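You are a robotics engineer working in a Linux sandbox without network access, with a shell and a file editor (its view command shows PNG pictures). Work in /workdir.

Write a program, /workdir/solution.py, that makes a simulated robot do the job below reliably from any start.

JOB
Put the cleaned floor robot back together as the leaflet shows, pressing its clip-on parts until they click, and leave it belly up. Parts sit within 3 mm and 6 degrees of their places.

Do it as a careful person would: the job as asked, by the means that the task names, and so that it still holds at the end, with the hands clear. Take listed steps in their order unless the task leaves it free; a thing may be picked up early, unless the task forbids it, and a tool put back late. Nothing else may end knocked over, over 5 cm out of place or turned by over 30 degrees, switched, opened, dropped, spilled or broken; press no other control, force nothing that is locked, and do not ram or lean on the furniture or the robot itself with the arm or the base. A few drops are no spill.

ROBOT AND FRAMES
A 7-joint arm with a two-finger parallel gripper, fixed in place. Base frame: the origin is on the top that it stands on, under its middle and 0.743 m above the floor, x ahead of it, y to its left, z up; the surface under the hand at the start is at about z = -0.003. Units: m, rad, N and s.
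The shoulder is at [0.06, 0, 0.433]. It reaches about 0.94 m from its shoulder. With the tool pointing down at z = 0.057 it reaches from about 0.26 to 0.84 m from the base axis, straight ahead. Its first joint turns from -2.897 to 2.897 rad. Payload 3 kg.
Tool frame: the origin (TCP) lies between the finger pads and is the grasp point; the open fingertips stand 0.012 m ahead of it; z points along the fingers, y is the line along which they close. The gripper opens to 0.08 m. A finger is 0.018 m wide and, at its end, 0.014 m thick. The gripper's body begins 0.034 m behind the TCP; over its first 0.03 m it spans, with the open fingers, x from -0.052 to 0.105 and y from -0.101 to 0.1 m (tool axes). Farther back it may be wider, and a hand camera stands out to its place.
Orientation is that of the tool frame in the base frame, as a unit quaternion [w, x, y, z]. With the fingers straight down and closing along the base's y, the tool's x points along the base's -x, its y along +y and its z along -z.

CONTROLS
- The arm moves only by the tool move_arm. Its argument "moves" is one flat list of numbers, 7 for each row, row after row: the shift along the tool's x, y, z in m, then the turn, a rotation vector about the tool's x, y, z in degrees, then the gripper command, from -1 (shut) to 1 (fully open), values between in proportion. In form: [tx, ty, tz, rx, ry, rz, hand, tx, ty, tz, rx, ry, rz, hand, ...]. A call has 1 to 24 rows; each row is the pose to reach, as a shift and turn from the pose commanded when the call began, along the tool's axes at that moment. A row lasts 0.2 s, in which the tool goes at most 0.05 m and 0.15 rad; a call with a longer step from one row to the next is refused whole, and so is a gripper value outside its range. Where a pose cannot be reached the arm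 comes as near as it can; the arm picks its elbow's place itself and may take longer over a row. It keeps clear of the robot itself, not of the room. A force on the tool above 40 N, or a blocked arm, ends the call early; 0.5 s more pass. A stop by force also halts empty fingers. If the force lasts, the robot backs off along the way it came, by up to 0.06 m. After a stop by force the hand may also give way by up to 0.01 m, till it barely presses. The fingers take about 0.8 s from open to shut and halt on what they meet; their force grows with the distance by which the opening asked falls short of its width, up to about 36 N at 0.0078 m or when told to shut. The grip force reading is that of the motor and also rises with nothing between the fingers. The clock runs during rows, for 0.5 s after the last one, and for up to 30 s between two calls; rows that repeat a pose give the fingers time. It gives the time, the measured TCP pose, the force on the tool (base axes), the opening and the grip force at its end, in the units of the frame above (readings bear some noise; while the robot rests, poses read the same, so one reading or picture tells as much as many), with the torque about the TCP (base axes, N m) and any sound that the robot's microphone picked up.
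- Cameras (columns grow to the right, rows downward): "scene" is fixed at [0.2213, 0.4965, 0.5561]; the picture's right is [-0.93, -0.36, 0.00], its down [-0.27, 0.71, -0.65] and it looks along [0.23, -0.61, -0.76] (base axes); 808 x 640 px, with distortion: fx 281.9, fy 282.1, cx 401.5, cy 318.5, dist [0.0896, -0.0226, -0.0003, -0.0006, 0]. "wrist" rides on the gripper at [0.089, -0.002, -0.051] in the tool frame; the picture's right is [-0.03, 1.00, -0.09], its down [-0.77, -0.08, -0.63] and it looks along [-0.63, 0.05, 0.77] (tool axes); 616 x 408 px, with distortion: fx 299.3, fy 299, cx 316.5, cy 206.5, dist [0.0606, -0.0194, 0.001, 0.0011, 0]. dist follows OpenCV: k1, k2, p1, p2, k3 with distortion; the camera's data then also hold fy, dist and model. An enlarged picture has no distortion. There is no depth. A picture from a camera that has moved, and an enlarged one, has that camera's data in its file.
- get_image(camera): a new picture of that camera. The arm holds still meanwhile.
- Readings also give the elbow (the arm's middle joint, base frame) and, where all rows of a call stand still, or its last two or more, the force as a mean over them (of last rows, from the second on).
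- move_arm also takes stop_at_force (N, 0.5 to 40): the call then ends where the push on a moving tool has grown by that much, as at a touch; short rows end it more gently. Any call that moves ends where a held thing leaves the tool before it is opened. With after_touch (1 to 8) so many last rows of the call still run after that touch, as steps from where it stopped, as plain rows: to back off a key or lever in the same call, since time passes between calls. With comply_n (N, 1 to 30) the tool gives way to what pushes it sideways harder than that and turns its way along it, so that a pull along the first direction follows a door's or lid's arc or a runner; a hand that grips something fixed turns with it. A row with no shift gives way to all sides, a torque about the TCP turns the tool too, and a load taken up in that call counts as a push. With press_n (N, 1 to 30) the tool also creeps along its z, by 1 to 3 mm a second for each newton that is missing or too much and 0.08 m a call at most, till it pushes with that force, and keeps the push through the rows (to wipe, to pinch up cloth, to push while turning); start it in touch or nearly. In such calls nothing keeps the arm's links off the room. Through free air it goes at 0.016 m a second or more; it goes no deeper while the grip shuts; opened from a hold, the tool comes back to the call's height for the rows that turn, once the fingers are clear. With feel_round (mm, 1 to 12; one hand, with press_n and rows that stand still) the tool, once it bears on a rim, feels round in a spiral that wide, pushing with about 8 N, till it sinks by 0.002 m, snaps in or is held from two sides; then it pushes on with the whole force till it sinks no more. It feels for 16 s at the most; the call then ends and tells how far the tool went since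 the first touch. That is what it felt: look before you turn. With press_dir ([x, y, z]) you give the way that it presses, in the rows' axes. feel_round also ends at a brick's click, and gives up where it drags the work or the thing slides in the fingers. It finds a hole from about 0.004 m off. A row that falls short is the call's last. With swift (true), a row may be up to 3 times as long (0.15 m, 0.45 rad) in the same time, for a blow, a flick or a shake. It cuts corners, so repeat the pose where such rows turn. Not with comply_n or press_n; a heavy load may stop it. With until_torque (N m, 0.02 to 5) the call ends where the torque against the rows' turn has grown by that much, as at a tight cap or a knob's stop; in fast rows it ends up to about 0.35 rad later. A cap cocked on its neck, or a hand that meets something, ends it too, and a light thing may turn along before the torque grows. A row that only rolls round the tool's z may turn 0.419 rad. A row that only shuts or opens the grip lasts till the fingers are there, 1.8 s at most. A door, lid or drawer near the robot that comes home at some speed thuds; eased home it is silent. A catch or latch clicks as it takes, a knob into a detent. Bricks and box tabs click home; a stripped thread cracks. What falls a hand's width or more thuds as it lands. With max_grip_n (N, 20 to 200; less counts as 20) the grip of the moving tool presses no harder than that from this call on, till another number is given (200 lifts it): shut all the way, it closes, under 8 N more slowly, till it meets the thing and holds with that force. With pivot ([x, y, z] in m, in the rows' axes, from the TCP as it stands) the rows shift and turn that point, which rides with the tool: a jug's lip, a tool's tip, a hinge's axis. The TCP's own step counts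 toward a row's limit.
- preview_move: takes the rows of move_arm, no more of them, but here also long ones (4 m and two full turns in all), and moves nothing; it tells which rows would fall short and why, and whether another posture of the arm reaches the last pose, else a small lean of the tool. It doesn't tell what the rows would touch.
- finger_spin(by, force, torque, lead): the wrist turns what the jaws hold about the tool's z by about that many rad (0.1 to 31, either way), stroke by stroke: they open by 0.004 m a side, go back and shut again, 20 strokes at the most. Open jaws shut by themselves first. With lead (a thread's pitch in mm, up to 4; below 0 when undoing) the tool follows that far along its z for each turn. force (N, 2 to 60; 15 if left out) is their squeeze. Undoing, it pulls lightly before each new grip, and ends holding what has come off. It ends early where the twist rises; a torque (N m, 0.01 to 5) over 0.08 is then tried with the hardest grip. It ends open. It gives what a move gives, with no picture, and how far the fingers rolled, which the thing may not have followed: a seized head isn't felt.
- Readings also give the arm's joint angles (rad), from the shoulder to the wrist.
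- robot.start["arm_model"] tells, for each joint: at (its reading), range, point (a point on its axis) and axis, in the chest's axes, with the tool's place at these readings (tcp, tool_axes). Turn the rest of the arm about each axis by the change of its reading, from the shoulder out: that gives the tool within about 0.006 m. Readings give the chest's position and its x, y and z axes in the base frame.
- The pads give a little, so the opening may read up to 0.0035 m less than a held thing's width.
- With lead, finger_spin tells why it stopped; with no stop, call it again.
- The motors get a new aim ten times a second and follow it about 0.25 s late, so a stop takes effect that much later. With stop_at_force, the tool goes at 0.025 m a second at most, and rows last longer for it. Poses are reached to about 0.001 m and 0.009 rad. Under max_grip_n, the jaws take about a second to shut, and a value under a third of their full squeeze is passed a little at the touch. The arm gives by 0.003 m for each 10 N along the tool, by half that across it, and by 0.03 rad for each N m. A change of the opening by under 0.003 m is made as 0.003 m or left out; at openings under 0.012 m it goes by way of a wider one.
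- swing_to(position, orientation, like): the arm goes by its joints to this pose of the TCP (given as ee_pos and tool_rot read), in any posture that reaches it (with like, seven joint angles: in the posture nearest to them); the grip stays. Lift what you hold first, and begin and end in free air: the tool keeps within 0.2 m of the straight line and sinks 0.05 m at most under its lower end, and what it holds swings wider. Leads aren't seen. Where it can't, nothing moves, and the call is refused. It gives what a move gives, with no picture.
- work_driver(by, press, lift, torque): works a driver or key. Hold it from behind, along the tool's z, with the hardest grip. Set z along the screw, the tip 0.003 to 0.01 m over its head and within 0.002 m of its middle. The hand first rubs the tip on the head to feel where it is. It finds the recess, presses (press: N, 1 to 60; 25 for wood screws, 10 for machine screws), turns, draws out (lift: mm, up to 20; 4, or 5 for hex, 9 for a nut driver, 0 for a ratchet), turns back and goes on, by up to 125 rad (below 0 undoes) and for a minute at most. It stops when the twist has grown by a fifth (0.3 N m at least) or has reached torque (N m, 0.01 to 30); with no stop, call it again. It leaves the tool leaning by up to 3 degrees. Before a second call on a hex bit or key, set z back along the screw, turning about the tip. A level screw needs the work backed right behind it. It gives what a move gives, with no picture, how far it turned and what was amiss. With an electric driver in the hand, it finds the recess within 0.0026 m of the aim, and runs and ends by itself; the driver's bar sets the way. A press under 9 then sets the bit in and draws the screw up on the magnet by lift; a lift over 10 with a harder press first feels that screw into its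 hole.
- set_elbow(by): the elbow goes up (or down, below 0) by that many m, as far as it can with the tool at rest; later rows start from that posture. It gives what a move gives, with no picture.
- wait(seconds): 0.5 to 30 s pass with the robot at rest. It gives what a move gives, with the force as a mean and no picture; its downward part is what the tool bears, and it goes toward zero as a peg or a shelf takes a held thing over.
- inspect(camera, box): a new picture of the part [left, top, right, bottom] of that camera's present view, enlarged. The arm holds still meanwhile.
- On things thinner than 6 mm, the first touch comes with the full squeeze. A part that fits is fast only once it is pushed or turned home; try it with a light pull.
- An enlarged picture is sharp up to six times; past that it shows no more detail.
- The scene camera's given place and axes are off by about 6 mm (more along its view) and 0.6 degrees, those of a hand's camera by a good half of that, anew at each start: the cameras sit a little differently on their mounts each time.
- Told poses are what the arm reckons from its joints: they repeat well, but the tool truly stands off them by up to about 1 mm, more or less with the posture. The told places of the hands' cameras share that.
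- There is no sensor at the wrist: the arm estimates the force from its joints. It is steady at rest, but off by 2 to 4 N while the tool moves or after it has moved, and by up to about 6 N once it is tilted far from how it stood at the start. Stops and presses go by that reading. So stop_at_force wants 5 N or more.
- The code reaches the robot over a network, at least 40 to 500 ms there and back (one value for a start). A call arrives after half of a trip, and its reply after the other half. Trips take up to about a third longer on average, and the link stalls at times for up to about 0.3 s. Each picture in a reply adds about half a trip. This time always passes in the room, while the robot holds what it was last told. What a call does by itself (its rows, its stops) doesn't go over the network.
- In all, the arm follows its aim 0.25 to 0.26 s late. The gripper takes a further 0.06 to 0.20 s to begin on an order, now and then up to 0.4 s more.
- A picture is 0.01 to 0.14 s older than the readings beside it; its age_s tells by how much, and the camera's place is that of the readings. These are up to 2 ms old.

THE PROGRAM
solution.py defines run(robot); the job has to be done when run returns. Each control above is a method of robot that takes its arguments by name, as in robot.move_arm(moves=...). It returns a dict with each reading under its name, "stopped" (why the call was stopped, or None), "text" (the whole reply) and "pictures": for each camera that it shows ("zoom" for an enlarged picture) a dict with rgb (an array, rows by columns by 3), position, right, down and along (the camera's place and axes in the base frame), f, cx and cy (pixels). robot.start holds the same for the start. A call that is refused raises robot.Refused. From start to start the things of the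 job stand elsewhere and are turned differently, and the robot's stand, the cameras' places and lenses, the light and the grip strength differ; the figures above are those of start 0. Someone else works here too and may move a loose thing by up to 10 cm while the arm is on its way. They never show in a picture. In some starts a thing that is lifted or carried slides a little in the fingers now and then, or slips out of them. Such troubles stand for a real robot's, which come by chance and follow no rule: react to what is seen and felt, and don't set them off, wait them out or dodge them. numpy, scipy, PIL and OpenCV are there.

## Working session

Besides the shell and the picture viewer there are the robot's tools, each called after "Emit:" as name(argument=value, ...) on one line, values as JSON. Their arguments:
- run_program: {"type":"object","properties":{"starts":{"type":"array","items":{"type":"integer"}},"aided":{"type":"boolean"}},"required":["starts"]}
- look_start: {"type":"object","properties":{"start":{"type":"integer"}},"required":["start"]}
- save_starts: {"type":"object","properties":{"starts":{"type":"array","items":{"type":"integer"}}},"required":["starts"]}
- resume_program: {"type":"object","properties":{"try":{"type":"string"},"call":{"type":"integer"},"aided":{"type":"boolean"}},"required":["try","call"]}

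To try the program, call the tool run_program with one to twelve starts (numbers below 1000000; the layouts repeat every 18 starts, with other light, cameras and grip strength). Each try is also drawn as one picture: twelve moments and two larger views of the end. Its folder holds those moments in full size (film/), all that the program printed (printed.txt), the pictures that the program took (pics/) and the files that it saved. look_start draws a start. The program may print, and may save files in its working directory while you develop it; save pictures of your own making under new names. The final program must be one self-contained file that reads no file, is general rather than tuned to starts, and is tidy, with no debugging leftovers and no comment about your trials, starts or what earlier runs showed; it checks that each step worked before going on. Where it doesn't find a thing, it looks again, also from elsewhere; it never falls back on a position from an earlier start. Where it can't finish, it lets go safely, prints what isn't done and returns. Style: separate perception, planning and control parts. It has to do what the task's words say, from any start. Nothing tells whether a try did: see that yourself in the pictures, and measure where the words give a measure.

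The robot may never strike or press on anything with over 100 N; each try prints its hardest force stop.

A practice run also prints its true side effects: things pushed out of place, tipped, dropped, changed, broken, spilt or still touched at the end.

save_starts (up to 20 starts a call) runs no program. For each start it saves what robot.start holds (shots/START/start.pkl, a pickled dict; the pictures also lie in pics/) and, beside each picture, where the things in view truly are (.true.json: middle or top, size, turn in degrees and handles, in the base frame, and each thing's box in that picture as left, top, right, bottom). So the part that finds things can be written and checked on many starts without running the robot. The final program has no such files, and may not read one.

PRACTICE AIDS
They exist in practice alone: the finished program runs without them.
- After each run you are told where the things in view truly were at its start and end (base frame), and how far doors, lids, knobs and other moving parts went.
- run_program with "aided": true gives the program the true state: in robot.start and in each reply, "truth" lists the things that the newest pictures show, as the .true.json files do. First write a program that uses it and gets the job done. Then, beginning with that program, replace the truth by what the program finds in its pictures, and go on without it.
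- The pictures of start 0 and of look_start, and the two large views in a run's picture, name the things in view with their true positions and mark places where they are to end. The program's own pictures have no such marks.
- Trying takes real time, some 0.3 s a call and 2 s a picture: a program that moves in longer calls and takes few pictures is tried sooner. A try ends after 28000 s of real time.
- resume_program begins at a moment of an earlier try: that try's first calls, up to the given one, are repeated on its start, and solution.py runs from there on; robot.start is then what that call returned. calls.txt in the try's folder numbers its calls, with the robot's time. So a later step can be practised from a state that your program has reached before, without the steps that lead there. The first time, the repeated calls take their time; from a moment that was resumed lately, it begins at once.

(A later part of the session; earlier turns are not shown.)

```bash
cd /workdir && ls && wc -l src/*.py && ls runs | tail -20 && cat build.py
```

```text
all.txt
build.py
dev
lg
m0.png
m1.png
m2.png
o1.txt
o2.txt
pics
runs
shots
solution.py
src
src_020
start0
v.png
v0.png
v1.png
v2.png
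  168 src/a_geometry.py
  415 src/b_models.py
  190 src/c_fitting.py
  185 src/d_finding.py
  389 src/e_planning.py
  246 src/f_control.py
  370 src/g_job.py
 1963 total
018_start26
019_start27
019_start28
019_start29
019_start30
019_start31
019_start32
019_start33
019_start34
019_start35
020_start5
021_start0
021_start1
021_start3
021_start9
022_start0
022_start50
023_start41
023_start44
023_start49
import sys,glob,re
src=''.join(open(f).read() for f in sorted(glob.glob('/workdir/src/[a-z]_*.py')))
if len(sys.argv)>1:
    src+='\n\n'+'\n'.join(open(f'/workdir/dev/{n}.py').read() for n in sys.argv[1:] if '/' not in n)
    src+='\nRESUME=%r\n'%next(('/workdir/'+n for n in sys.argv[1:] if '/' in n),None)
else:
    src=''.join(l for l in src.splitlines(True) if not l.rstrip().endswith('# DEV'))
compile(src,'solution.py','exec');open('/workdir/solution.py','w').write(src);print(len(src.splitlines()),'lines')
```

```bash
cd /workdir && cat src/a_geometry.py src/b_models.py
```

```text
"""Reassembles the floor robot in the order of its leaflet.

Perception fits edge models of the body and its parts to pictures of the hand camera, which
it calibrates on the body. Planning picks reachable, collision-free views, grasps and paths.
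Control moves the arm. The job part strings these together and checks every step.
"""
from contextlib import suppress
from dataclasses import dataclass, field, replace
from functools import lru_cache
from itertools import islice, product

import cv2
import numpy as np
from scipy import fft, ndimage
from scipy.spatial.transform import Rotation

# ======================================================================================
# Geometry
# ======================================================================================

MM = 1e-3
EX, EY, EZ = np.eye(3)


def unit(v):
    v = np.asarray(v, float)
    return v / np.maximum(np.linalg.norm(v, axis=-1, keepdims=True), 1e-12)


def rotation(vector):
    return cv2.Rodrigues(np.asarray(vector, float))[0]


def rotation_vector(matrix):
    """Axis times angle of a rotation matrix, exact for small angles too."""
    half = 0.5 * (matrix - matrix.T)[[2, 0, 1], [1, 2, 0]]
    if np.trace(matrix) > 2.9999:
        return half
    return cv2.Rodrigues(np.ascontiguousarray(matrix))[0].ravel()


def frame(position=(0, 0, 0), axes=None, yaw=0.0):
    """4 x 4 pose from a position and either a rotation matrix or a turn about z."""
    pose = np.eye(4)
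    pose[:3, :3] = rotation(EZ * yaw) if axes is None else axes
    pose[:3, 3] = position
    return pose


def inverse(pose):
    return frame(-pose[:3, :3].T @ pose[:3, 3], pose[:3, :3].T)


def transform(pose, points):
    return np.asarray(points, float) @ pose[:3, :3].T + pose[:3, 3]


def shifted(pose, shift):
    return frame(pose[:3, 3] + shift, pose[:3, :3])


def yaw_of(pose):
    return np.arctan2(pose[1, 0], pose[0, 0])


def tilt_of(pose):
    return np.arccos(np.clip(pose[2, 2], -1, 1))


def wrap(angle, period=2 * np.pi):
    return (angle + period / 2) % period - period / 2


def distance(a, b):
    return np.linalg.norm(a[:3, 3] - b[:3, 3])


def angle_between(a, b):
    return np.arccos(np.clip((np.sum(a[:3, :3] * b[:3, :3]) - 1) / 2, -1, 1))


def swing(start, end):
    """Rotation vector of the shortest turn from one unit vector to another."""
    axis = np.cross(start, end)
    return unit(axis) * np.arctan2(np.linalg.norm(axis), np.dot(start, end))


@dataclass
class Solid:
    """A box, or a cylinder about its z, given by its pose and half sizes."""
    pose: np.ndarray
    half: np.ndarray
    cylinder: bool = False

    def placed(self, pose, scale=1.0):
        local = frame(self.pose[:3, 3] * scale, self.pose[:3, :3])
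        return Solid(pose @ local, self.half * scale, self.cylinder)

    def corners(self):
        return transform(self.pose, np.array(list(product((-1, 1), repeat=3))) * self.half)

    def distance_from(self, point):
        """A quick lower bound of one point's distance."""
        return (np.abs((point - self.pose[:3, 3]) @ self.pose[:3, :3]) - self.half).max()

    def gap(self, points):
        """Signed distance of points from the surface."""
        local = np.abs((points - self.pose[:3, 3]) @ self.pose[:3, :3])
        over = local - self.half
        if self.cylinder:
            over = np.c_[np.hypot(local[:, 0], local[:, 1]) - self.half[0], over[:, 2]]
        return np.linalg.norm(np.maximum(over, 0), axis=1) + np.minimum(over.max(1), 0)

    def crossing(self, points, eye, grow):
        """Where the lines from points to the eye enter and leave the solid, as shares of their length."""
        start = (points - self.pose[:3, 3]) @ self.pose[:3, :3]
        way = (eye - points) @ self.pose[:3, :3] + 1e-12
        half = self.half + grow
        low, high = (-half - start) / way, (half - start) / way
        enter, leave = np.minimum(low, high).max(1), np.maximum(low, high).min(1)
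        if self.cylinder:
            a = (way[:, :2] ** 2).sum(1)
            b = (way[:, :2] * start[:, :2]).sum(1)
            root = np.sqrt(np.maximum(b * b - a * ((start[:, :2] ** 2).sum(1) - half[0] ** 2), 0))
            enter, leave = np.maximum(enter, (-b - root) / a), np.minimum(leave, (root - b) / a)
        return enter, leave

    def hides(self, points, eye, grow=0.0):
        """Which points have this solid between them and the eye."""
        enter, leave = self.crossing(points, eye, grow)
        return (enter < leave) & (leave > 0) & (enter < 1)


@dataclass
class Hollowed:
    """Solids with bays sunk into their top, the deepest bay first. It serves wherever a solid does."""
    solids: list
    bays: list

    def placed(self, pose, scale=1.0):
        return Hollowed(*([solid.placed(pose, scale) for solid in group] for group in (self.solids, self.bays)))

    def corners(self):
        return np.vstack([solid.corners() for solid in self.solids])

    def distance_from(self, point):
        return min(solid.distance_from(point) for solid in self.solids)

    def gap(self, points):
        gaps = np.min([solid.gap(points) for solid in self.solids], 0)
        near = gaps < 0.004
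        for bay in self.bays if near.any() else ():
            gaps[near] = np.maximum(gaps[near], -bay.gap(points[near]))
        return gaps

    def hides(self, points, eye, grow=0.0):
        for bay in self.bays:
            enter, leave = bay.crossing(points, eye, 0.0)
            points = points + (eye - points) * (leave * (enter < 0) * (leave > 0))[:, None]
        return np.any([solid.hides(points, eye, grow) for solid in self.solids], 0)


def block(x, y, z):
    """Axis-aligned solid from three ranges in mm."""
    ranges = np.array([x, y, z], float) * MM
    return Solid(frame(ranges.mean(1)), np.abs(ranges[:, 1] - ranges[:, 0]) / 2)


# ======================================================================================
# Models of the kit, in mm at nominal size; one common scale is measured on the body
# ======================================================================================

class Shape:
    """Sampled edges and solids of a rigid thing. Its origin is the middle of its underside.

    A sample has a point, a tangent, the normals of the faces on either side, the radius to
    which the edge is rounded, a side (for a cylinder's outline), a contrast (1 where the
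    inside of a flat outline is the brighter side, -1 the darker, 0 either) and a weight.
    """

    def __init__(self, spacing=2.0):
        self.spacing = spacing
        self.samples = np.zeros((0, 18))
        self.solids = []

    def _add(self, points, tangent, face_a, face_b, radius=0.0, side=0, contrast=0, weight=1.0,
             owner=-1):
        rows = np.zeros((len(points), 18))
        rows[:, 0:3], rows[:, 3:6], rows[:, 6:9], rows[:, 9:12] = points * MM, tangent, face_a, face_b
        rows[:, 12:] = radius * MM, side, contrast, weight * self.spacing, owner, len(self.samples)
        self.samples = np.vstack([self.samples, rows])

    def line(self, start, end, face_a=EZ, face_b=EZ, **traits):
        start, end = np.array(start, float), np.array(end, float)
        count = int((np.linalg.norm(end - start) - 1) / self.spacing)
        if count > 0:
            along = (np.arange(count) - (count - 1) / 2)[:, None] * self.spacing
            tangent = unit(end - start)
            self._add((start + end) / 2 + along * tangent, tangent, face_a, face_b, **traits)
        return self

    def outline(self, corners, z, **traits):
        """A flat, closed polygon, given anticlockwise."""
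        for a, b in zip(corners, corners[1:] + corners[:1]):
            self.line((*a, z), (*b, z), **traits)
        return self

    def rectangle(self, centre, size, **traits):
        (x, y, z), w, h = centre, size[0] / 2, size[1] / 2
        corners = [(x - w, y - h), (x + w, y - h), (x + w, y + h), (x - w, y + h)]
        return self.outline(corners, z, **traits)

    def _spokes(self, radius, axes, arc=(0, 2 * np.pi)):
        count = max(10, int(radius * (arc[1] - arc[0]) / self.spacing))
        angle = arc[0] + (np.arange(count)[:, None] + 0.5) * (arc[1] - arc[0]) / count
        return np.cos(angle) * axes[:, 0] + np.sin(angle) * axes[:, 1]

    def circle(self, centre, radius, arc=(0, 2 * np.pi), **traits):
        out = self._spokes(radius, np.eye(3), arc)
        self._add(centre + out * radius, np.cross(EZ, out), EZ, EZ, **traits)
        return self

    def box(self, centre, size, radius=0.0, yaw=0.0, weight=1.0):
        axes = rotation(EZ * yaw).T
        core = axes * (np.array(size)[:, None] / 2 - radius)
        for k, a, b in product(range(3), (-1, 1), (-1, 1)):
            i, j = (k + 1) % 3, (k + 2) % 3
            middle = centre + a * core[i] + b * core[j]
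            self.line(middle - core[k], middle + core[k], a * axes[i], b * axes[j],
                      radius=radius, weight=weight, owner=len(self.solids))
        self.solids.append(Solid(frame(np.array(centre) * MM, yaw=yaw), np.array(size) * MM / 2))
        return self

    def cylinder(self, centre, axis, diameter, length, radius=0.0, weight=1.0, flank=1.0):
        axes = rotation(swing(EZ, axis))
        out = self._spokes(diameter / 2, axes)
        reach = axis * (length / 2 - radius)
        for end in (-1, 1):
            self._add(centre + end * reach + out * (diameter / 2 - radius), np.cross(axis, out),
                      out, end * axis, radius=radius, weight=weight, owner=len(self.solids))
            self.line(centre - reach, centre + reach, radius=diameter / 2, side=end,
                      weight=weight * flank, owner=len(self.solids))
        half = np.array([diameter, diameter, length]) * MM / 2
        self.solids.append(Solid(frame(np.array(centre) * MM, axes), half, True))
        return self

    def dome(self, centre, radius, weight=1.0):
        out = self._spokes(radius, np.eye(3))
        self._add(centre + 0 * out, np.cross(EZ, out), out, EZ, radius=radius, weight=weight,
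                  owner=len(self.solids))
        self.solids.append(Solid(frame(np.array(centre) * MM), np.full(3, 0.8 * radius * MM), True))
        return self

    def seen_from(self, eye):
        """Visible samples for an eye in this shape's frame: their indices, points and weights."""
        rows = self.samples
        points, tangent, face_a, face_b = rows[:, 0:3], rows[:, 3:6], rows[:, 6:9], rows[:, 9:12]
        radius, side, _, weight, owner = rows[:, 12:17].T
        sight = eye - points
        across = np.cross(tangent, sight)
        clear = np.linalg.norm(across, axis=1) > 1.5 * radius
        away = np.where(clear, np.linalg.norm(across, axis=1), 1.0)
        sees_a, sees_b = (sight * face_a).sum(1) > 0, (sight * face_b).sum(1) > 0
        outward = np.where(side != 0, side, np.sign((across * (face_a + face_b)).sum(1)))
        crease = sees_a & sees_b & (side == 0)
        grazing = unit(across) * (outward / np.sqrt(1 - (radius / away) ** 2))[:, None]
        points = points + radius[:, None] * np.where(crease[:, None], unit(face_a + face_b), grazing)
        weight = np.where(crease, weight / (1 + (radius / (0.5 * MM)) ** 2), weight)
        visible = (sees_a | sees_b | (side != 0)) & (weight > 0) & clear
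        for k, solid in enumerate(self.solids):
            visible &= (owner == k) | ~solid.hides(points, eye, -0.15 * MM)
        index = np.flatnonzero(visible)
        return index, points[index], weight[index]


DECK, ROLLER_AXLE, MAT = 66.0, 16.0, 8.0
BAYS = [(-126.2, 12, 32, 84, 22), (126.2, 12, 32, 84, 22), (0, -70.1, 77, 39, 25), (0, -70.1, 28, 69, 40),
        (0, 82, 111, 51, 30), (0, 12, 152, 62, 38), (0, -70.1, 95, 75, 62), (0, 12, 159, 75, 62)]


def body_shape():
    shape = Shape(spacing=3.0)
    shape.rectangle((0, 82, DECK), (110.8, 50.9))
    shape.rectangle((0, 12, DECK), (159.0, 74.9))
    shape.rectangle((0, 12, DECK - 3), (152, 61.9), contrast=-1)
    shape.rectangle((0, -70.1, DECK), (94.9, 74.9))
    half = [(13.9, -104.6), (13.9, -89.5), (38.4, -89.5), (38.4, -50.7), (13.9, -50.7), (13.9, -35.7)]
    shape.outline(half + [(-x, y) for x, y in half[::-1]], DECK - 3, contrast=-1)
    shape.rectangle((98.2, 98.1, DECK + 0.2), (50.3, 32.4), contrast=1)
    shape.circle((0, -127.3, DECK), 14.4)
    for side in (-1, 1):
        shape.rectangle((side * 126.2, 12, DECK), (31.8, 83.8))
        shape.rectangle((side * 93.1, 12, DECK), (17.8, 30.8))
        shape.rectangle((side * 34, -128.2, DECK + 0.6), (16.3, 20.3))
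        shape.circle((side * 108.1, -104.2, DECK + 1.3), 13)
        for x, y in ((130.1, 76.1), (68, 64.1), (62.1, -44.1), (130.2, -62.1)):
            shape.circle((side * x, y, DECK + 0.4), 2.9, weight=0.5)
        shape.circle((side * 108.1, -104.2, DECK + 11.2), 2.9, weight=0.5)
        shape.circle((side * 60, 129.1, DECK + 8), 2.9, weight=0.5)
    return shape


def body_hull():
    """The body as an obstacle: a square with round corners, its bays and its pegs."""
    shape = Shape().box((0, 0, DECK / 2), (300, 170, DECK)).box((0, 0, DECK / 2), (170, 300, DECK))
    for x, y in product((-85, 85), repeat=2):
        shape.cylinder((x, y, DECK / 2), EZ, 130, DECK)
    bays = [block((x - length / 2, x + length / 2), (y - width / 2, y + width / 2), (floor, DECK + 8))
            for x, y, length, width, floor in BAYS]
    shape.solids = [Hollowed(shape.solids, bays)]
    for side in (-1, 1):
        shape.cylinder((side * 108.1, -104.2, DECK + 5.6), EZ, 6, 11.2)
        shape.cylinder((side * 60, 129.1, DECK + 4), EZ, 6, 8)
    return shape


def leaflet_shape():
    """An A3 sheet that leans back on a prop. Its origin is the middle of its lower edge."""
    lean = rotation(EX * np.pi / 3)
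    top, front, half = 297 * lean[:, 1], lean[:, 2], 210 * EX
    shape = Shape(6.0).line(-half, half, front, -EZ).line(top + half, top - half, front, EZ, weight=3)
    shape.line(half, half + top, front, EX).line(top - half, -half, front, -EX)
    shape.solids = [block((-210, 210), (0, 297), (-10, -1)).placed(frame(axes=lean)),
                    block((-210, 210), (100, 190), (5, 130)), block((-210, 210), (150, 170), (130, 245))]
    return shape


def battery_shape():
    return Shape().box((0, 0, 19), (76, 38, 38), 2.5).rectangle((0, 0, 38), (52.5, 23.5), contrast=1)


def cover_shape():
    return Shape().box((0, 0, 1.5), (94, 74, 3), 0.7).box((0, 0, 9), (40, 12, 12), 2)


def roller_shape():
    shape = Shape().cylinder((0, 0, ROLLER_AXLE), EX, 26, 146, 1, flank=0.2)
    for end in (-1, 1):
        shape.cylinder((end * 86.25, 0, ROLLER_AXLE), EX, 7, 26.5, weight=2)
    return shape


def clip_shape():
    return Shape(1.0).box((0, 0, 9), (30, 17, 18), 1.2)


def guard_shape():
    shape = Shape().box((0, 0, 17.3), (14, 32, 11.4), 2).box((0, 0, 10.6), (16, 62, 2), 0.3, weight=0.5)
    for side in (-1, 1):
        shape.box((0, side * 33.5, 5.25), (158, 7, 10.5), 0.6)
        shape.box((side * 77, 0, 5.25), (4.2, 60, 10.5), 0.6)
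        shape.box((side * 42, 0, 10.6), (4, 62, 2), 0.3, weight=0.5)
    return shape


def wheel_shape():
    shape = Shape().box((0, 0, 22), (82.9, 30.9, 44), 1.7)
    return shape.cylinder((0, 0, 34), EY, 63, 18, 1, weight=0.3, flank=0)


def dust_box_shape():
    shape = Shape().box((0, 0, 23), (110, 50, 46), 0.3)
    return shape.rectangle((0, 0, 46), (104.4, 44.4))


def mesh_shape():
    shape = Shape().box((0, 0, 2.4), (102, 42, 4.8), 0.8).box((0, 0, 11.5), (32, 8, 13), 1.5)
    return shape.rectangle((0, 0, 4.8), (94, 34))


def filter_shape():
    shape = Shape().box((0, 0, 11.1), (110, 50, 9.8), 1.1).box((0, 0, 3), (103, 43, 6), 0.5, weight=0.5)
    return shape.rectangle((0, 0, 16.7), (101.4, 42), contrast=1, weight=0.5)


def mop_shape():
    return Shape().box((0, 0, 10), (189.5, 31.5, 12), 2.4).box((0, 0, 5.4), (190, 32, 10.8), weight=0.3)


def side_brush_shape():
    shape = Shape(1.0).cylinder((0, 0, 13), EZ, 24, 5.6, 1.3).cylinder((0, 0, 5.2), EZ, 24, 10.4)
    for yaw in np.radians([0, 120, 240]):
        turn = rotation(EZ * yaw)
        shape.box(turn @ (18, 0, 5.6), (16, 5, 3.6), 0.8, yaw)
        for side in (-1, 1):
            ends = [turn @ (28, -side * 0.9, 5.5), turn @ (50, -side * 3.6, 5.5)]
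            shape.line(*ends[::side], contrast=-1, weight=0.3)
    return shape


def caster_shape():
    shape = Shape(1.0).cylinder((0, 0, 12), EZ, 27.8, 24, 2)
    return shape.circle((0, 0, 32.4), 5, weight=0.5).dome((0, 0, 22.5), 11, 0.5)


@dataclass
class Paint:
    """A part's colour at the spots of a small grid: ranges of hue, saturation and brightness."""
    xs: tuple
    ys: tuple
    z: float
    hue: tuple = (0, 360)
    saturation: tuple = (0, 0.12)
    brightness: tuple = (0.65, 3)


@dataclass
class Grip:
    """Where the fingers go on a part: the direction in which they close, the width between them,
    the height of their tips and the places (x, y) that will do.
    A grip that cannot seat the part serves to fetch it from an awkward spot."""
    closing: float
    width: float
    tip: float
    places: tuple = ((0, 0),)
    seats: bool = True


@dataclass(eq=False)
class Kind:
    """A kind of part. `seats` are its places (x, y, turn) in the body. Its underside is at `entry`
    as it meets the rim of its seat and at `home` once it sits; gripping fingers have to stay above
    `floor`. `push` is where fingertips press it home, `period` the turn after which its shape is
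    the same."""
    name: str
    shape: Shape
    paint: Paint
    seats: list
    entry: float
    home: float
    floor: float
    grips: list
    push: Grip
    clicks: bool = False
    period: float = np.pi


ALONG, ACROSS = 0.0, np.pi / 2
OFF_CENTRE = ((20, 0), (-20, 0), (40, 0), (-40, 0))
BLUE, GREEN, ORANGE, YELLOW = (188, 240), (90, 160), (12, 40), (44, 68)
BLACK, GREY, WHITE = (0, 0.75), (0.8, 1.15), (1.1, 3)
BODY, BODY_HULL, LEAFLET = body_shape(), body_hull(), leaflet_shape()

BATTERY = Kind(
    "battery pack", battery_shape(), Paint((-31, 31), (-10, 0, 10), 38, BLUE, (0.1, 1)),
    seats=[(0, -70.1, 0)], entry=63, home=25, floor=63, push=Grip(ALONG, 0, 38),
    grips=[Grip(ACROSS, 38, 24), Grip(ALONG, 76, 24), Grip(ACROSS, 38, 24, OFF_CENTRE[:2], seats=False),
           Grip(ALONG, 76, 27, ((0, 10), (0, -10)), seats=False)])
COVER = Kind(
    "battery cover", cover_shape(), Paint((-35, 0, 35), (-24, 24), 3, GREEN, (0.04, 0.25)),
    seats=[(0, -70.1, 0)], entry=66, home=63, floor=66, push=Grip(ALONG, 0, 15), clicks=True,
    grips=[Grip(ACROSS, 12, 5), Grip(ALONG, 40, 5)])
ROLLER = Kind(
    "brush roller", roller_shape(), Paint((-60, -30, 0, 30, 60), (-5, 5), 27, ORANGE, (0.4, 2)),
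    seats=[(0, 12, 0)], entry=53.5, home=41, floor=63, push=Grip(ALONG, 0, 31),
    grips=[Grip(ACROSS, 31, 8.5), Grip(ACROSS, 31, 10, OFF_CENTRE, seats=False),
           Grip(ACROSS, 7, 11.5, ((88, 0), (-88, 0)), seats=False)])
CLIP = Kind(
    "axle clip", clip_shape(), Paint((-8, 0, 8), (-2, 2), 18, YELLOW, (0.28, 2), (0.9, 3)),
    seats=[(-93.1, 12, ACROSS), (93.1, 12, ACROSS)], entry=66, home=60, floor=66, push=Grip(ALONG, 0, 18),
    clicks=True, grips=[Grip(ALONG, 30, 8), Grip(ACROSS, 17, 5, seats=False)])
GUARD = Kind(
    "brush guard", guard_shape(), Paint((0,), (-9, 0, 9), 23, ORANGE, (0.3, 2)),
    seats=[(0, 12, 0)], entry=66, home=63, floor=66, push=Grip(ACROSS, 0, 23), clicks=True,
    grips=[Grip(ALONG, 14, 13.6), Grip(ACROSS, 32, 13.6)])
WHEEL = Kind(
    "wheel module", wheel_shape(), Paint((-35, 0, 35), (-9, 9), 44, saturation=(0, 0.2), brightness=BLACK),
    seats=[(-126.2, 12, ACROSS), (126.2, 12, ACROSS)], entry=66, home=22, floor=78, push=Grip(ACROSS, 0, 66),
    clicks=True, grips=[Grip(ACROSS, 18, 48)])
DUST_BOX = Kind(
    "dust box", dust_box_shape(), Paint((-35, 0, 35), (-10, 10), 25, brightness=GREY),
    seats=[(0, 82, 0)], entry=66, home=30, floor=75, push=Grip(ACROSS, 41, 46),
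    grips=[Grip(ACROSS, 50, 30), Grip(ACROSS, 50, 30, OFF_CENTRE, seats=False),
           Grip(ALONG, 2.8, 32, ((53.6, 0), (-53.6, 0)), seats=False)])
MESH = Kind(
    "mesh screen", mesh_shape(), Paint((-10, 0, 10), (0,), 17, ORANGE, (0.2, 2)),
    seats=[(0, 82, 0)], entry=76, home=50, floor=76, push=Grip(ALONG, 0, 18),
    grips=[Grip(ALONG, 32, 7), Grip(ACROSS, 8, 7)])
FILTER = Kind(
    "pleated filter", filter_shape(), Paint((-40, 0, 40), (-12, 12), 17, brightness=WHITE),
    seats=[(0, 82, 0)], entry=76, home=70, floor=76, push=Grip(ACROSS, 43, 16),
    grips=[Grip(ACROSS, 50, 6), Grip(ACROSS, 50, 6, OFF_CENTRE, seats=False)])
MOP = Kind(
    "mop plate", mop_shape(), Paint((-80, -40, 0, 40, 80), (-6, 6), 16, BLUE, (0.22, 0.5)),
    seats=[(0, 129.1, 0)], entry=74, home=66, floor=67, push=Grip(ALONG, 0, 16), clicks=True,
    grips=[Grip(ACROSS, 32, 4, ((70, 0), (-70, 0))), Grip(ACROSS, 32, 4, ((0, 0), *OFF_CENTRE), seats=False)])
SIDE_BRUSH = Kind(
    "side brush", side_brush_shape(), Paint((-4, 4), (-4, 4), 16, brightness=WHITE),
    seats=[(-108.1, -104.2, 0), (108.1, -104.2, 0)], entry=77.2, home=67.3, floor=67.3, push=Grip(ALONG, 0, 16),
    clicks=True, period=2 * np.pi / 3, grips=[Grip(turn, 24, 8.8) for turn in np.radians([30, 90, 150])])
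CASTER = Kind(
    "ball caster", caster_shape(), Paint((-3, 3), (-3, 3), 30, brightness=WHITE),
    seats=[(0, -127.3, 0)], entry=66, home=54, floor=67, push=Grip(ALONG, 0, 32.4),
    clicks=True, period=np.pi / 6, grips=[Grip(turn, 27.8, 12) for turn in np.radians(range(0, 180, 30))])

LEAFLET_ORDER = [BATTERY, COVER, ROLLER, CLIP, GUARD, WHEEL, DUST_BOX, MESH, FILTER, MOP, SIDE_BRUSH, CASTER]


@dataclass(eq=False)
class Part:
    """A part, with the seat that it is home in, if any, and the grasps that have failed on it."""
    kind: Kind
    pose: np.ndarray
    seat: tuple = None
    mishaps: list = field(default_factory=list)


class World:
    """What is known of the bench."""
    STAND = [block((-210, 152), (-128, 218), (82, 102)),
             Solid(frame((0, 0, 0.04)), np.array([0.122, 0.122, 0.05]), True),
             Solid(frame((0.06, 0, 0.32)), np.array([0.085, 0.085, 0.22]), True),
             Solid(frame((-0.155, 0.175, 0.6)), np.array([0.04, 0.04, 0.5]), True)]

    def __init__(self):
        self.body, self.scale = np.eye(4), 1.0
        self.parts, self.leaflet, self.heaps = [], [], []
        self.bench = None

    def in_body(self, x, y, z, yaw=0.0):
        return self.body @ frame(np.array([x, y, z]) * MM * self.scale, yaw=yaw)

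    def in_seat(self, seat, height):
        return self.in_body(*seat[:2], height, seat[2])

    def height_of(self, pose):
        """How high a pose is in the body, in the models' mm."""
        return (inverse(self.body) @ pose)[2, 3] / self.scale / MM

    def over_body(self, pose):
        return self.hull()[0].distance_from(np.r_[pose[:2, 3], self.body[2, 3] + 0.01]) < 0

    def ground_under(self, pose):
        """The height of the mat or the deck beneath a pose."""
        return self.body[2, 3] + DECK * MM * self.scale * self.over_body(pose)

    def move_body(self, pose):
        for part in self.parts:
            if part.seat:
                part.pose = pose @ inverse(self.body) @ part.pose
        self.body = pose

    def loose(self, kind):
        return [part for part in self.parts if part.kind is kind and not part.seat]

    def free_seats(self, kind):
        taken = [part.seat[:2] for part in self.parts if part.kind is kind and part.seat]
        return [seat for seat in kind.seats if seat[:2] not in taken]

    def seat_under(self, kind, pose):
        """The free seat, if any, that a part at this pose has entered."""
        for x, y, yaw in self.free_seats(kind):
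            offset = inverse(self.in_body(x, y, kind.entry, yaw)) @ pose
            askew = wrap(yaw_of(offset), 2 * np.pi if kind is ROLLER else kind.period)
            if np.hypot(*offset[:2, 3]) < 0.004 and offset[2, 3] < 0 and tilt_of(offset) < 0.12:
                if abs(askew) < 0.07 or kind is CASTER:
                    return x, y, yaw + yaw_of(offset) - askew
        return None

    def lacks(self, kind):
        return len(self.loose(kind)) < len(self.free_seats(kind))

    def solids_of(self, shape, pose):
        return [solid.placed(pose, self.scale) for solid in shape.solids]

    def corners_of(self, shape, pose):
        return np.vstack([solid.corners() for solid in self.solids_of(shape, pose)])

    def footprint(self, shape, pose):
        return cv2.convexHull(self.corners_of(shape, pose)[:, :2].astype(np.float32))

    def tall(self):
        return self.STAND + self.leaflet

    def kit(self, *without):
        """The solids of the parts."""
        return [solid for part in self.parts if part not in without
                for solid in self.solids_of(part.kind.shape, part.pose)]

    def hull(self):
        return self.solids_of(BODY_HULL, self.body)
```

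```bash
cd /workdir && cat src/c_fitting.py src/d_finding.py
```

```text
# ======================================================================================
# Perception: pictures and model fitting
# ======================================================================================

def told_pose(picture):
    """The camera's pose as the robot reports it."""
    u, _, vt = np.linalg.svd(np.c_[picture["right"], picture["down"], picture["along"]])
    return frame(picture["position"], u @ vt)


class View:
    """An undistorted picture. `mount` is the shared correction of the camera's told pose,
    `screens` are solids in the base frame that may hide things."""

    def __init__(self, picture, mount, screens=()):
        self.rgb = np.asarray(picture["rgb"])
        self.f, self.centre = picture["f"], np.array([picture["cx"], picture["cy"]])
        self.told, self.mount, self.screens = told_pose(picture), mount, list(screens)
        self._blurred = {}
        self.brightness = np.median(self.tones(1)[::8, ::8])

    @property
    def pose(self):
        return self.told @ self.mount

    def project(self, points):
        """Pixels and depths of points in the base frame."""
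        local = transform(inverse(self.pose), points)
        depth = np.maximum(local[..., 2], 1e-6)
        return local[..., :2] / depth[..., None] * self.f + self.centre, depth

    def shows(self, points, screens=()):
        pixels, _ = self.project(points)
        inside = ((pixels > 3) & (pixels < np.array(self.rgb.shape[1::-1]) - 4)).all(1)
        for solid in (*self.screens, *screens):
            inside[inside] = ~solid.hides(points[inside], self.pose[:3, 3], MM)
        return inside

    def tones(self, blur):
        """Square-root tones, which even out the grain, smoothed by about `blur` pixels."""
        level = int(np.clip(np.round(2 * np.log2(max(blur, 0.5))), -1, 8))
        if level not in self._blurred:
            tones = np.sqrt((self.rgb.astype(np.float32) + 8) / 263)
            self._blurred[level] = cv2.GaussianBlur(tones, (0, 0), 2 ** (level / 2))
        return self._blurred[level]


def sample(image, pixels):
    flat = pixels.reshape(len(pixels), -1, 2).astype(np.float32)
    values = cv2.remap(image, flat, None, cv2.INTER_LINEAR, borderMode=cv2.BORDER_REPLICATE)
    return values.reshape(pixels.shape[:-1] + image.shape[2:])


class EdgeMatch:
    """Picture edges found across the visible edges of a shape, within `reach` metres of them."""
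    STEPS = 10

    def __init__(self, view, shape, pose, scale, reach, screens):
        eye = view.pose[:3, 3]
        index, local, weight = shape.seen_from(transform(inverse(pose), eye) / scale)
        points = transform(pose, local * scale)
        keep = view.shows(points, screens)
        self.view, self.index, self.points = view, index[keep], points[keep]
        self.facing = index
        self.weight = weight[keep]
        if keep.any():
            self._search(shape.samples[self.index], pose, reach)

    def _search(self, rows, pose, reach):
        view = self.view
        pixels, depth = view.project(self.points)
        self.pixel_size = depth / view.f
        along = view.project(self.points + 1e-4 * rows[:, 3:6] @ pose[:3, :3].T)[0] - pixels
        self.weight = self.weight * np.minimum(np.linalg.norm(along, axis=1) * self.pixel_size / 1e-4, 1)
        along = unit(along)
        normal = np.c_[-along[:, 1], along[:, 0]]
        self.in_camera = np.c_[normal, -(normal * (pixels - view.centre)).sum(1) / view.f]
        self.direction = self.in_camera @ view.pose[:3, :3].T

        step = np.maximum(reach / self.STEPS / self.pixel_size, 0.6)
        ticks = np.arange(-self.STEPS - 2, self.STEPS + 3)
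        grid = (ticks[:, None, None] * normal[:, None, None]
                + np.array([-3, -1.5, 0, 1.5, 3])[:, None] * along[:, None, None])
        profile = sample(view.tones(0.8 * np.median(step)),
                         pixels[:, None, None] + grid * step[:, None, None, None]).mean(2)
        change = profile[:, 2:] - profile[:, :-2]
        slope = np.sqrt((change ** 2).mean(2))
        before, middle, after = slope[:, :-2], slope[:, 1:-1], slope[:, 2:]
        peak = (middle >= before) & (middle > after) & (change[:, 1:-1].sum(2) * rows[:, 14:15] <= 0)
        fine = 0.5 * (after - before) / np.maximum(2 * middle - before - after, 1e-9)
        self.offset = (ticks[2:-2] + np.clip(fine, -0.5, 0.5)) * (step * self.pixel_size)[:, None]
        self.strength = (peak * middle ** 2 / (middle ** 2 + 0.015 ** 2)
                         * np.sqrt(middle / (middle.max(1, keepdims=True) + 1e-9)))

    def pull(self, moved, spread):
        """Per sample that has moved by `moved`: how far off its edge is and how sure that is."""
        spread = np.hypot(spread, 0.5 * self.pixel_size)
        gap = self.offset - np.reshape(moved, (-1, 1))
        vote = self.strength * np.exp(-0.5 * (gap / spread[:, None]) ** 2)
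        total = vote.sum(1)
        return (vote * gap).sum(1) / (total + 1e-9), total / (total + 0.15), spread


@dataclass
class Fit:
    """A fitted pose; `support` is the share of the visible edges that the pictures bear out."""
    pose: np.ndarray
    scale: float
    support: float = 0.0
    in_sight: float = 0.0
    matches: list = field(default_factory=list)


FLAT = (0.02, 0.02, 0.002, 0.003, 0.003, 0.3)
LEVEL = (0.02, 0.02, 0.0004, 0.002, 0.002, 0.3)
RESTING = (0.02, 0.02, 0.001, 0.05, 0.05, 0.3)
FREE = (0.02, 0.02, 0.01, 0.15, 0.15, 0.3)
ROLLING = (0.02, 0.02, 0.01, 0.0, 0.15, 0.3)
IN_JAWS = (0.002, 0.0005, 0.0015, 0.01, 0.05, 0.015)
SLID_IN_JAWS = (0.006, 0.0005, 0.004, 0.01, 0.2, 0.015)
UNMOVED = (0.001, 0.001, 0.0007, 0.003, 0.003, 0.005)
MOUNT_SLACK = (0.004, 0.004, 0.004, 0.008, 0.008, 0.008)
STATION_SLACK = 0.25 * MM


def fit_shape(shape, views, pose, scale, slack=FREE, reaches=(6, 4, 2.5, 1.5, 0.8), screens=(),
              scale_slack=0.0, calibrate=False, pivot=None):
    """Moves a shape's pose till its edges lie on those in the views.

    `slack` is how far the pose may be off along and about the axes of `pivot`, a frame that rides
    with the shape (its own by default); `reaches` are the search widths in mm. With `calibrate` the camera mount shared by the views is corrected too.
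    Each place from which pictures were taken may be off a little, as the arm's poses are.
    """
    places = [tuple(np.round(view.told[:3, 3] / 0.005)) for view in views]
    stations = list(dict.fromkeys(places))
    prior = np.r_[slack, scale_slack, np.array(MOUNT_SLACK) * calibrate,
                  [STATION_SLACK * (len(stations) > 1)] * (3 * len(stations))]
    total = np.zeros(len(prior))
    pivot = pose if pivot is None else pivot
    on_pivot = inverse(pivot) @ pose
    for reach in reaches:
        matches, jacobians = [], []
        for view, place in zip(views, places):
            match = EdgeMatch(view, shape, pose, scale, reach * MM, screens)
            if len(match.index):
                matches.append(match)
                jacobians.append(edge_jacobian(match, pivot, scale, stations.index(place), len(prior)) * prior)
        if not matches:
            return Fit(pose, scale)
        step = np.zeros(len(prior))
        for spread in reach * MM * np.array([0.5, 0.5, 0.4, 0.33, 0.27, 0.22, 0.22]):
            normal, force = np.eye(len(prior)), -(total + step)
            for match, jacobian in zip(matches, jacobians):
                gap, sure, noise = match.pull(jacobian @ step, spread)
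                weighted = jacobian.T * (match.weight * sure / noise ** 2 / 8)
                normal, force = normal + weighted @ jacobian, force + weighted @ gap
            step += np.linalg.solve(normal, force)
        total += step
        step = step * prior
        pivot = pivot @ frame(step[:3], rotation(step[3:6]))
        pose = pivot @ on_pivot
        scale += step[6]
        if calibrate:
            views[0].mount[:] = views[0].mount @ frame(step[7:10], rotation(step[10:13]))
    return judge(shape, views, pose, scale, screens, max(reaches[-1], 1.5))


def edge_jacobian(match, pivot, scale, station, size):
    """How the samples move across their edges with pose, scale, camera mount and station."""
    lever, across = transform(inverse(pivot), match.points), match.direction @ pivot[:3, :3]
    in_camera = transform(inverse(match.view.pose), match.points)
    jacobian = np.zeros((len(lever), size))
    jacobian[:, :13] = np.c_[across, np.cross(lever, across), (lever * across).sum(1) / scale,
                             -match.in_camera, -np.cross(in_camera, match.in_camera)]
    jacobian[:, 13 + 3 * station:16 + 3 * station] = match.direction
    return jacobian


def judge(shape, views, pose, scale, screens=(), reach=1.5):
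    """How well the views bear out a shape at a pose."""
    matches = [EdgeMatch(view, shape, pose, scale, reach * MM, screens) for view in views]
    matches = [match for match in matches if len(match.index)]
    if not matches:
        return Fit(pose, scale)
    found = sum((match.pull(0.0, 0.2 * reach * MM)[1] * match.weight).sum() for match in matches)
    support = 1.15 * found / sum(match.weight.sum() for match in matches)
    shown = np.concatenate([match.index for match in matches])
    return Fit(pose, scale, support, max(np.isin(match.facing, shown).mean() for match in matches), matches)


# ======================================================================================
# Perception: finding things
# ======================================================================================

class Chart:
    """Views redrawn on planes parallel to the x-y plane of `ground`, out to `half` either way."""

    def __init__(self, views, ground, half, cell=2 * MM, screens=()):
        self.views, self.ground, self.cell, self.screens = views, ground, cell, screens
        counts = [fft.next_fast_len(int(2 * reach / cell)) for reach in half]
        xs, ys = np.meshgrid(*((np.arange(count) - count / 2) * cell for count in counts))
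        self.points = transform(ground, np.stack([xs, ys, 0 * xs], -1))
        self._edges = {}

    def redraw(self, view, height=0.0):
        """A view's tones on the plane at a height, and where it shows that plane."""
        points = self.points + height * self.ground[:3, 2]
        pixels, depth = view.project(points)
        coarse = points[::3, ::3]
        shown = view.shows(coarse.reshape(-1, 3), self.screens).reshape(coarse.shape[:2])
        shown = cv2.resize(shown.astype(np.float32), depth.shape[::-1]) > 0.99
        return sample(view.tones(0.4 * self.cell * view.f / np.median(depth[::9, ::9])), pixels), shown

    def edges(self, height):
        """The spectrum of the edges at a height; each is a phasor of twice its direction."""
        level = round(height / (2 * self.cell))
        if level not in self._edges:
            total, seen = 0.0, 1e-6
            for view in self.views:
                tones, shown = self.redraw(view, 2 * self.cell * level)
                dx, dy = (cv2.Sobel(tones, -1, *order, scale=0.25) for order in ((1, 0), (0, 1)))
                xx, yy, xy = (cv2.transform(a * b, np.ones((1, 3)) / 3) for a, b in ((dx, dx), (dy, dy), (dx, dy)))
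                total, seen = total + (yy - xx - 2j * xy) * shown / (xx + yy + 0.025 ** 2), seen + shown
            self._edges[level] = fft.fft2(ndimage.gaussian_filter((total / seen).astype(np.complex64), 0.8))
        return self._edges[level]

    def outline(self, shape, scale, side):
        """A shape's outline from above or below: the edges at its height, its points and phasors."""
        index, points, weight = shape.seen_from(10 * side * EZ)
        order = np.argsort(points[:, 2])
        height = points[order[np.searchsorted(np.cumsum(weight[order]), weight.sum() / 2)], 2]
        weight = weight * (np.abs(points[:, 2] - height) < 0.015)
        phasors = (shape.samples[index, 3:5] @ (1, 1j)) ** 2 * weight / weight.sum()
        return self.edges(height * scale), points[:, :2] @ (1, 1j) * scale / self.cell, phasors

    def candidates(self, shape, scale, yaws, count):
        """The likeliest poses of a shape that stands on the ground, turned within a range."""
        outlines = [self.outline(shape, scale, side) for side in ((1, -1) if shape.solids else (1,))]
        turns = int((yaws[1] - yaws[0]) * np.abs(outlines[0][1]).max() / 2) + 1
        best, best_yaw = np.zeros((2, *self.points.shape[:2]), np.float32)
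        for yaw in np.linspace(*yaws, turns, endpoint=False):
            spectrum = 0.0
            for (edges, spokes, phasors), share in zip(outlines, (1.0, 0.7)):
                turned, kernel = spokes * np.exp(1j * yaw), np.zeros_like(edges)
                cells = np.rint([turned.imag, turned.real]).astype(int) % np.reshape(best.shape, (2, 1))
                np.add.at(kernel, tuple(cells), share * phasors * np.exp(2j * yaw))
                spectrum = spectrum + edges * fft.fft2(kernel).conj()
            score = fft.ifft2(spectrum).real
            best_yaw[score > best] = yaw
            best = np.maximum(best, score)
        peaks = np.argwhere((best == cv2.dilate(best, np.ones((7, 7)))) & (best > 0.1))
        peaks = sorted(map(tuple, peaks), key=lambda cell: -best[cell])[:count]
        return [frame(self.points[cell], self.ground[:3, :3]) @ frame(yaw=best_yaw[cell]) for cell in peaks]


def paint_match(paint, pose, scale, views):
    """How well a part at this pose would have the colour of its kind, from 0 to 1."""
    spots = transform(pose, np.array(list(product(paint.xs, paint.ys, [paint.z]))) * MM * scale)
    scores = [0.0]
    for view in views:
        shown = spots[view.shows(spots)]
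        if 2 * len(shown) >= len(spots):
            tones = sample(view.tones(1), view.project(shown)[0][None])[0]
            colour = tones @ np.exp(2j * np.pi * np.arange(3) / 3) / tones.mean(1)
            traits = np.c_[np.degrees(np.angle(colour)) % 360, np.abs(colour), tones.mean(1) / view.brightness]
            low, high = np.array([paint.hue, paint.saturation, paint.brightness]).T
            miss = (traits - np.clip(traits, low, high)) / (10, 0.06, 0.1)
            scores.append(np.exp(-0.5 * (miss ** 2).sum(1)).mean())
    return max(scores)


def merit(kind, fit, views):
    """How sure it is that a fit shows a part of this kind."""
    return fit.support * (0.6 + 0.4 * paint_match(kind.paint, fit.pose, fit.scale, views)) * min(1, fit.in_sight + 0.5)


def sightings(kind, chart, scale, is_free):
    """Free places at which the chart may show a part of this kind, with merits, likely ones first."""
    poses = [pose for pose in chart.candidates(kind.shape, scale, (0, kind.period), 80) if is_free(kind, pose)][:40]
    odds = [(0.1 + paint_match(kind.paint, pose, scale, chart.views)) / (rank + 5) for rank, pose in enumerate(poses)]
    for k in np.argsort(odds)[::-1][:6]:
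        views = [view for view in chart.views if view.shows(transform(poses[k], kind.shape.samples[::20, :3])).any()]
        fit = fit_shape(kind.shape, views, poses[k], scale, FLAT, (6, 4), chart.screens)
        fit = fit_shape(kind.shape, views, fit.pose, scale, RESTING, (3, 2), chart.screens)
        yield merit(kind, fit, views), fit.pose


def find_body(views, middle):
    """The best fit of the body to views from high above a point of the bench."""
    poses = Chart(views, frame(middle), (0.6, 0.6), 3 * MM, World.STAND).candidates(BODY, 0.96, (0, 2 * np.pi), 3)
    fits = [fit_shape(BODY, views, pose, 0.96, FLAT, (10, 7, 5, 3, 2), World.STAND, 0.03) for pose in poses]
    return max(fits, key=lambda fit: fit.support * fit.in_sight, default=Fit(np.eye(4), 1.0))


def find_leaflet(views, world):
    """The best fit of the leaflet, which stands behind the body."""
    screens = world.STAND + world.hull()
    chart = Chart(views, world.in_body(0, 400, -8), (0.55, 0.3), 3 * MM, screens)
    fits = [fit_shape(LEAFLET, views, pose, 1.0, FLAT, (25, 15, 8, 5, 3), screens, 0.02)
            for pose in chart.candidates(LEAFLET, 1.0, (-0.8, 0.8), 8)]
    return max(fits, key=lambda fit: fit.support * fit.in_sight, default=Fit(np.eye(4), 1.0))


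def find_heaps(chart):
    """Pillars that stand for the heaps of red and orange cloth on a chart."""
    seen, red = 0, 0
    for view in chart.views:
        tones, shown = chart.redraw(view, 0.04)
        seen, red = seen + shown, red + shown * (tones[..., 0] > 1.22 * tones[..., 1])
    mask = cv2.morphologyEx((2 * red > seen).astype(np.uint8), cv2.MORPH_CLOSE, np.ones((5, 5)))
    mask = cv2.morphologyEx(mask, cv2.MORPH_OPEN, cv2.getStructuringElement(cv2.MORPH_ELLIPSE, (int(0.055 / chart.cell),) * 2))
    stride = int(0.04 / chart.cell)
    inward = cv2.distanceTransform(mask, cv2.DIST_L2, 3)[::stride, ::stride] * chart.cell
    return [Solid(frame(point), np.array([0.024, 0.024, min(0.04 + depth, 0.12)]), True)
            for point, depth in zip(chart.points[::stride, ::stride][inward > 0], inward[inward > 0])]


def is_bare(views, pose, half):
    """Whether the bench is plain in a rectangle. None if no view shows all of it."""
    chart = Chart(views, pose, half)
    for view in views:
        tones, shown = chart.redraw(view)
        if shown.all():
            return bool((cv2.morphologyEx(tones, cv2.MORPH_GRADIENT, np.ones((3, 3))).max(2) > 0.06).sum() < 4)
    return None


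def fit_resting(kind, views, pose, scale, ground, screens):
    """The fit of a part that lies about at a pose. Unless the views clearly show otherwise, it lies
    flat at the height `ground` or beside the mat, and it cannot be sunk into the table."""
    def level_fit(drop, slides):
        guess = frame((*pose[:2, 3], ground - drop * MM), yaw=yaw_of(pose))
        return max((fit_shape(kind.shape, views, guess @ frame(slide * MM * EX), scale, LEVEL, (6, 3, 1.5, 0.8), screens)
                    for slide in slides), key=lambda fit: fit.support)

    def likelihood(fit):
        lowest = transform(fit.pose, kind.shape.samples[:, :3] * scale)[:, 2].min()
        return fit.support + 0.025 * (tilt_of(fit.pose) < 0.005) - 20 * max(0.0, ground - MAT * MM - lowest)

    level = [level_fit(0, (0, 4, -4)), level_fit(MAT, (0,))]
    free = [fit_shape(kind.shape, views, guess, scale, ROLLING if kind is ROLLER else FREE, (reach, 3, 1.5, 0.8), screens)
            for guess, reach in [(pose, 6)] + [(fit.pose, 4) for fit in level]]
    return max(level + free, key=likelihood)


def fit_held(kind, views, tool, held, scale, screens):
    """The fit of a part between the fingers, which may have slid or turned from the pose `held`."""
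    def likelihood(fit):
        slide = distance(fit.pose @ inverse(held), tool) + 0.03 * angle_between(fit.pose, tool @ held)
        return fit.support - 3 * slide

    round_part = kind.period < np.pi
    firm, loose = ((*slack[:5], 0.2) if round_part else slack for slack in (IN_JAWS, SLID_IN_JAWS))
    best = fit_shape(kind.shape, views, tool @ held, scale, firm, (2, 1.2, 0.6), screens, pivot=tool)
    needed = likelihood(best) + 0.015
    small = [(x, z, 0, 0) for x, z in product((-5, 0, 5), (0, 4))] + [(0, 0, pitch, 0) for pitch in (0.12, -0.12)]
    small += [(0, z, 0, spin) for z, spin in product((0, 4), (0.2, -0.2, 0.45, -0.45)) if round_part]
    large = list(product((0, -9, 9), (1, 8), (0, 0.2, -0.2, 0.45, -0.45), [0]))
    for rank, (x, z, pitch, spin) in enumerate(small + large):
        if rank >= len(small) and best.support > 0.85:
            break
        pivot = tool @ frame((x * MM, 0, z * MM), rotation((0, pitch, spin)))
        fit = fit_shape(kind.shape, views, pivot @ held, scale, loose, (5, 3, 1.5, 0.8), screens, pivot=pivot)
        if likelihood(fit) > needed:
            best, needed = fit, likelihood(fit)
    return best


def chevron_side(pose, scale, views):
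    """Above zero if the chevrons on top of the roller point along its y, else below."""
    chart = Chart(views, frame(pose[:3, 3], yaw=yaw_of(pose)), (0.064, 0.008), 0.5 * MM)
    slant = fft.ifft2(chart.edges(28 * MM * scale)).imag[2:-2]
    return -(slant * np.linspace(-1, 1, slant.shape[1])).mean()
```

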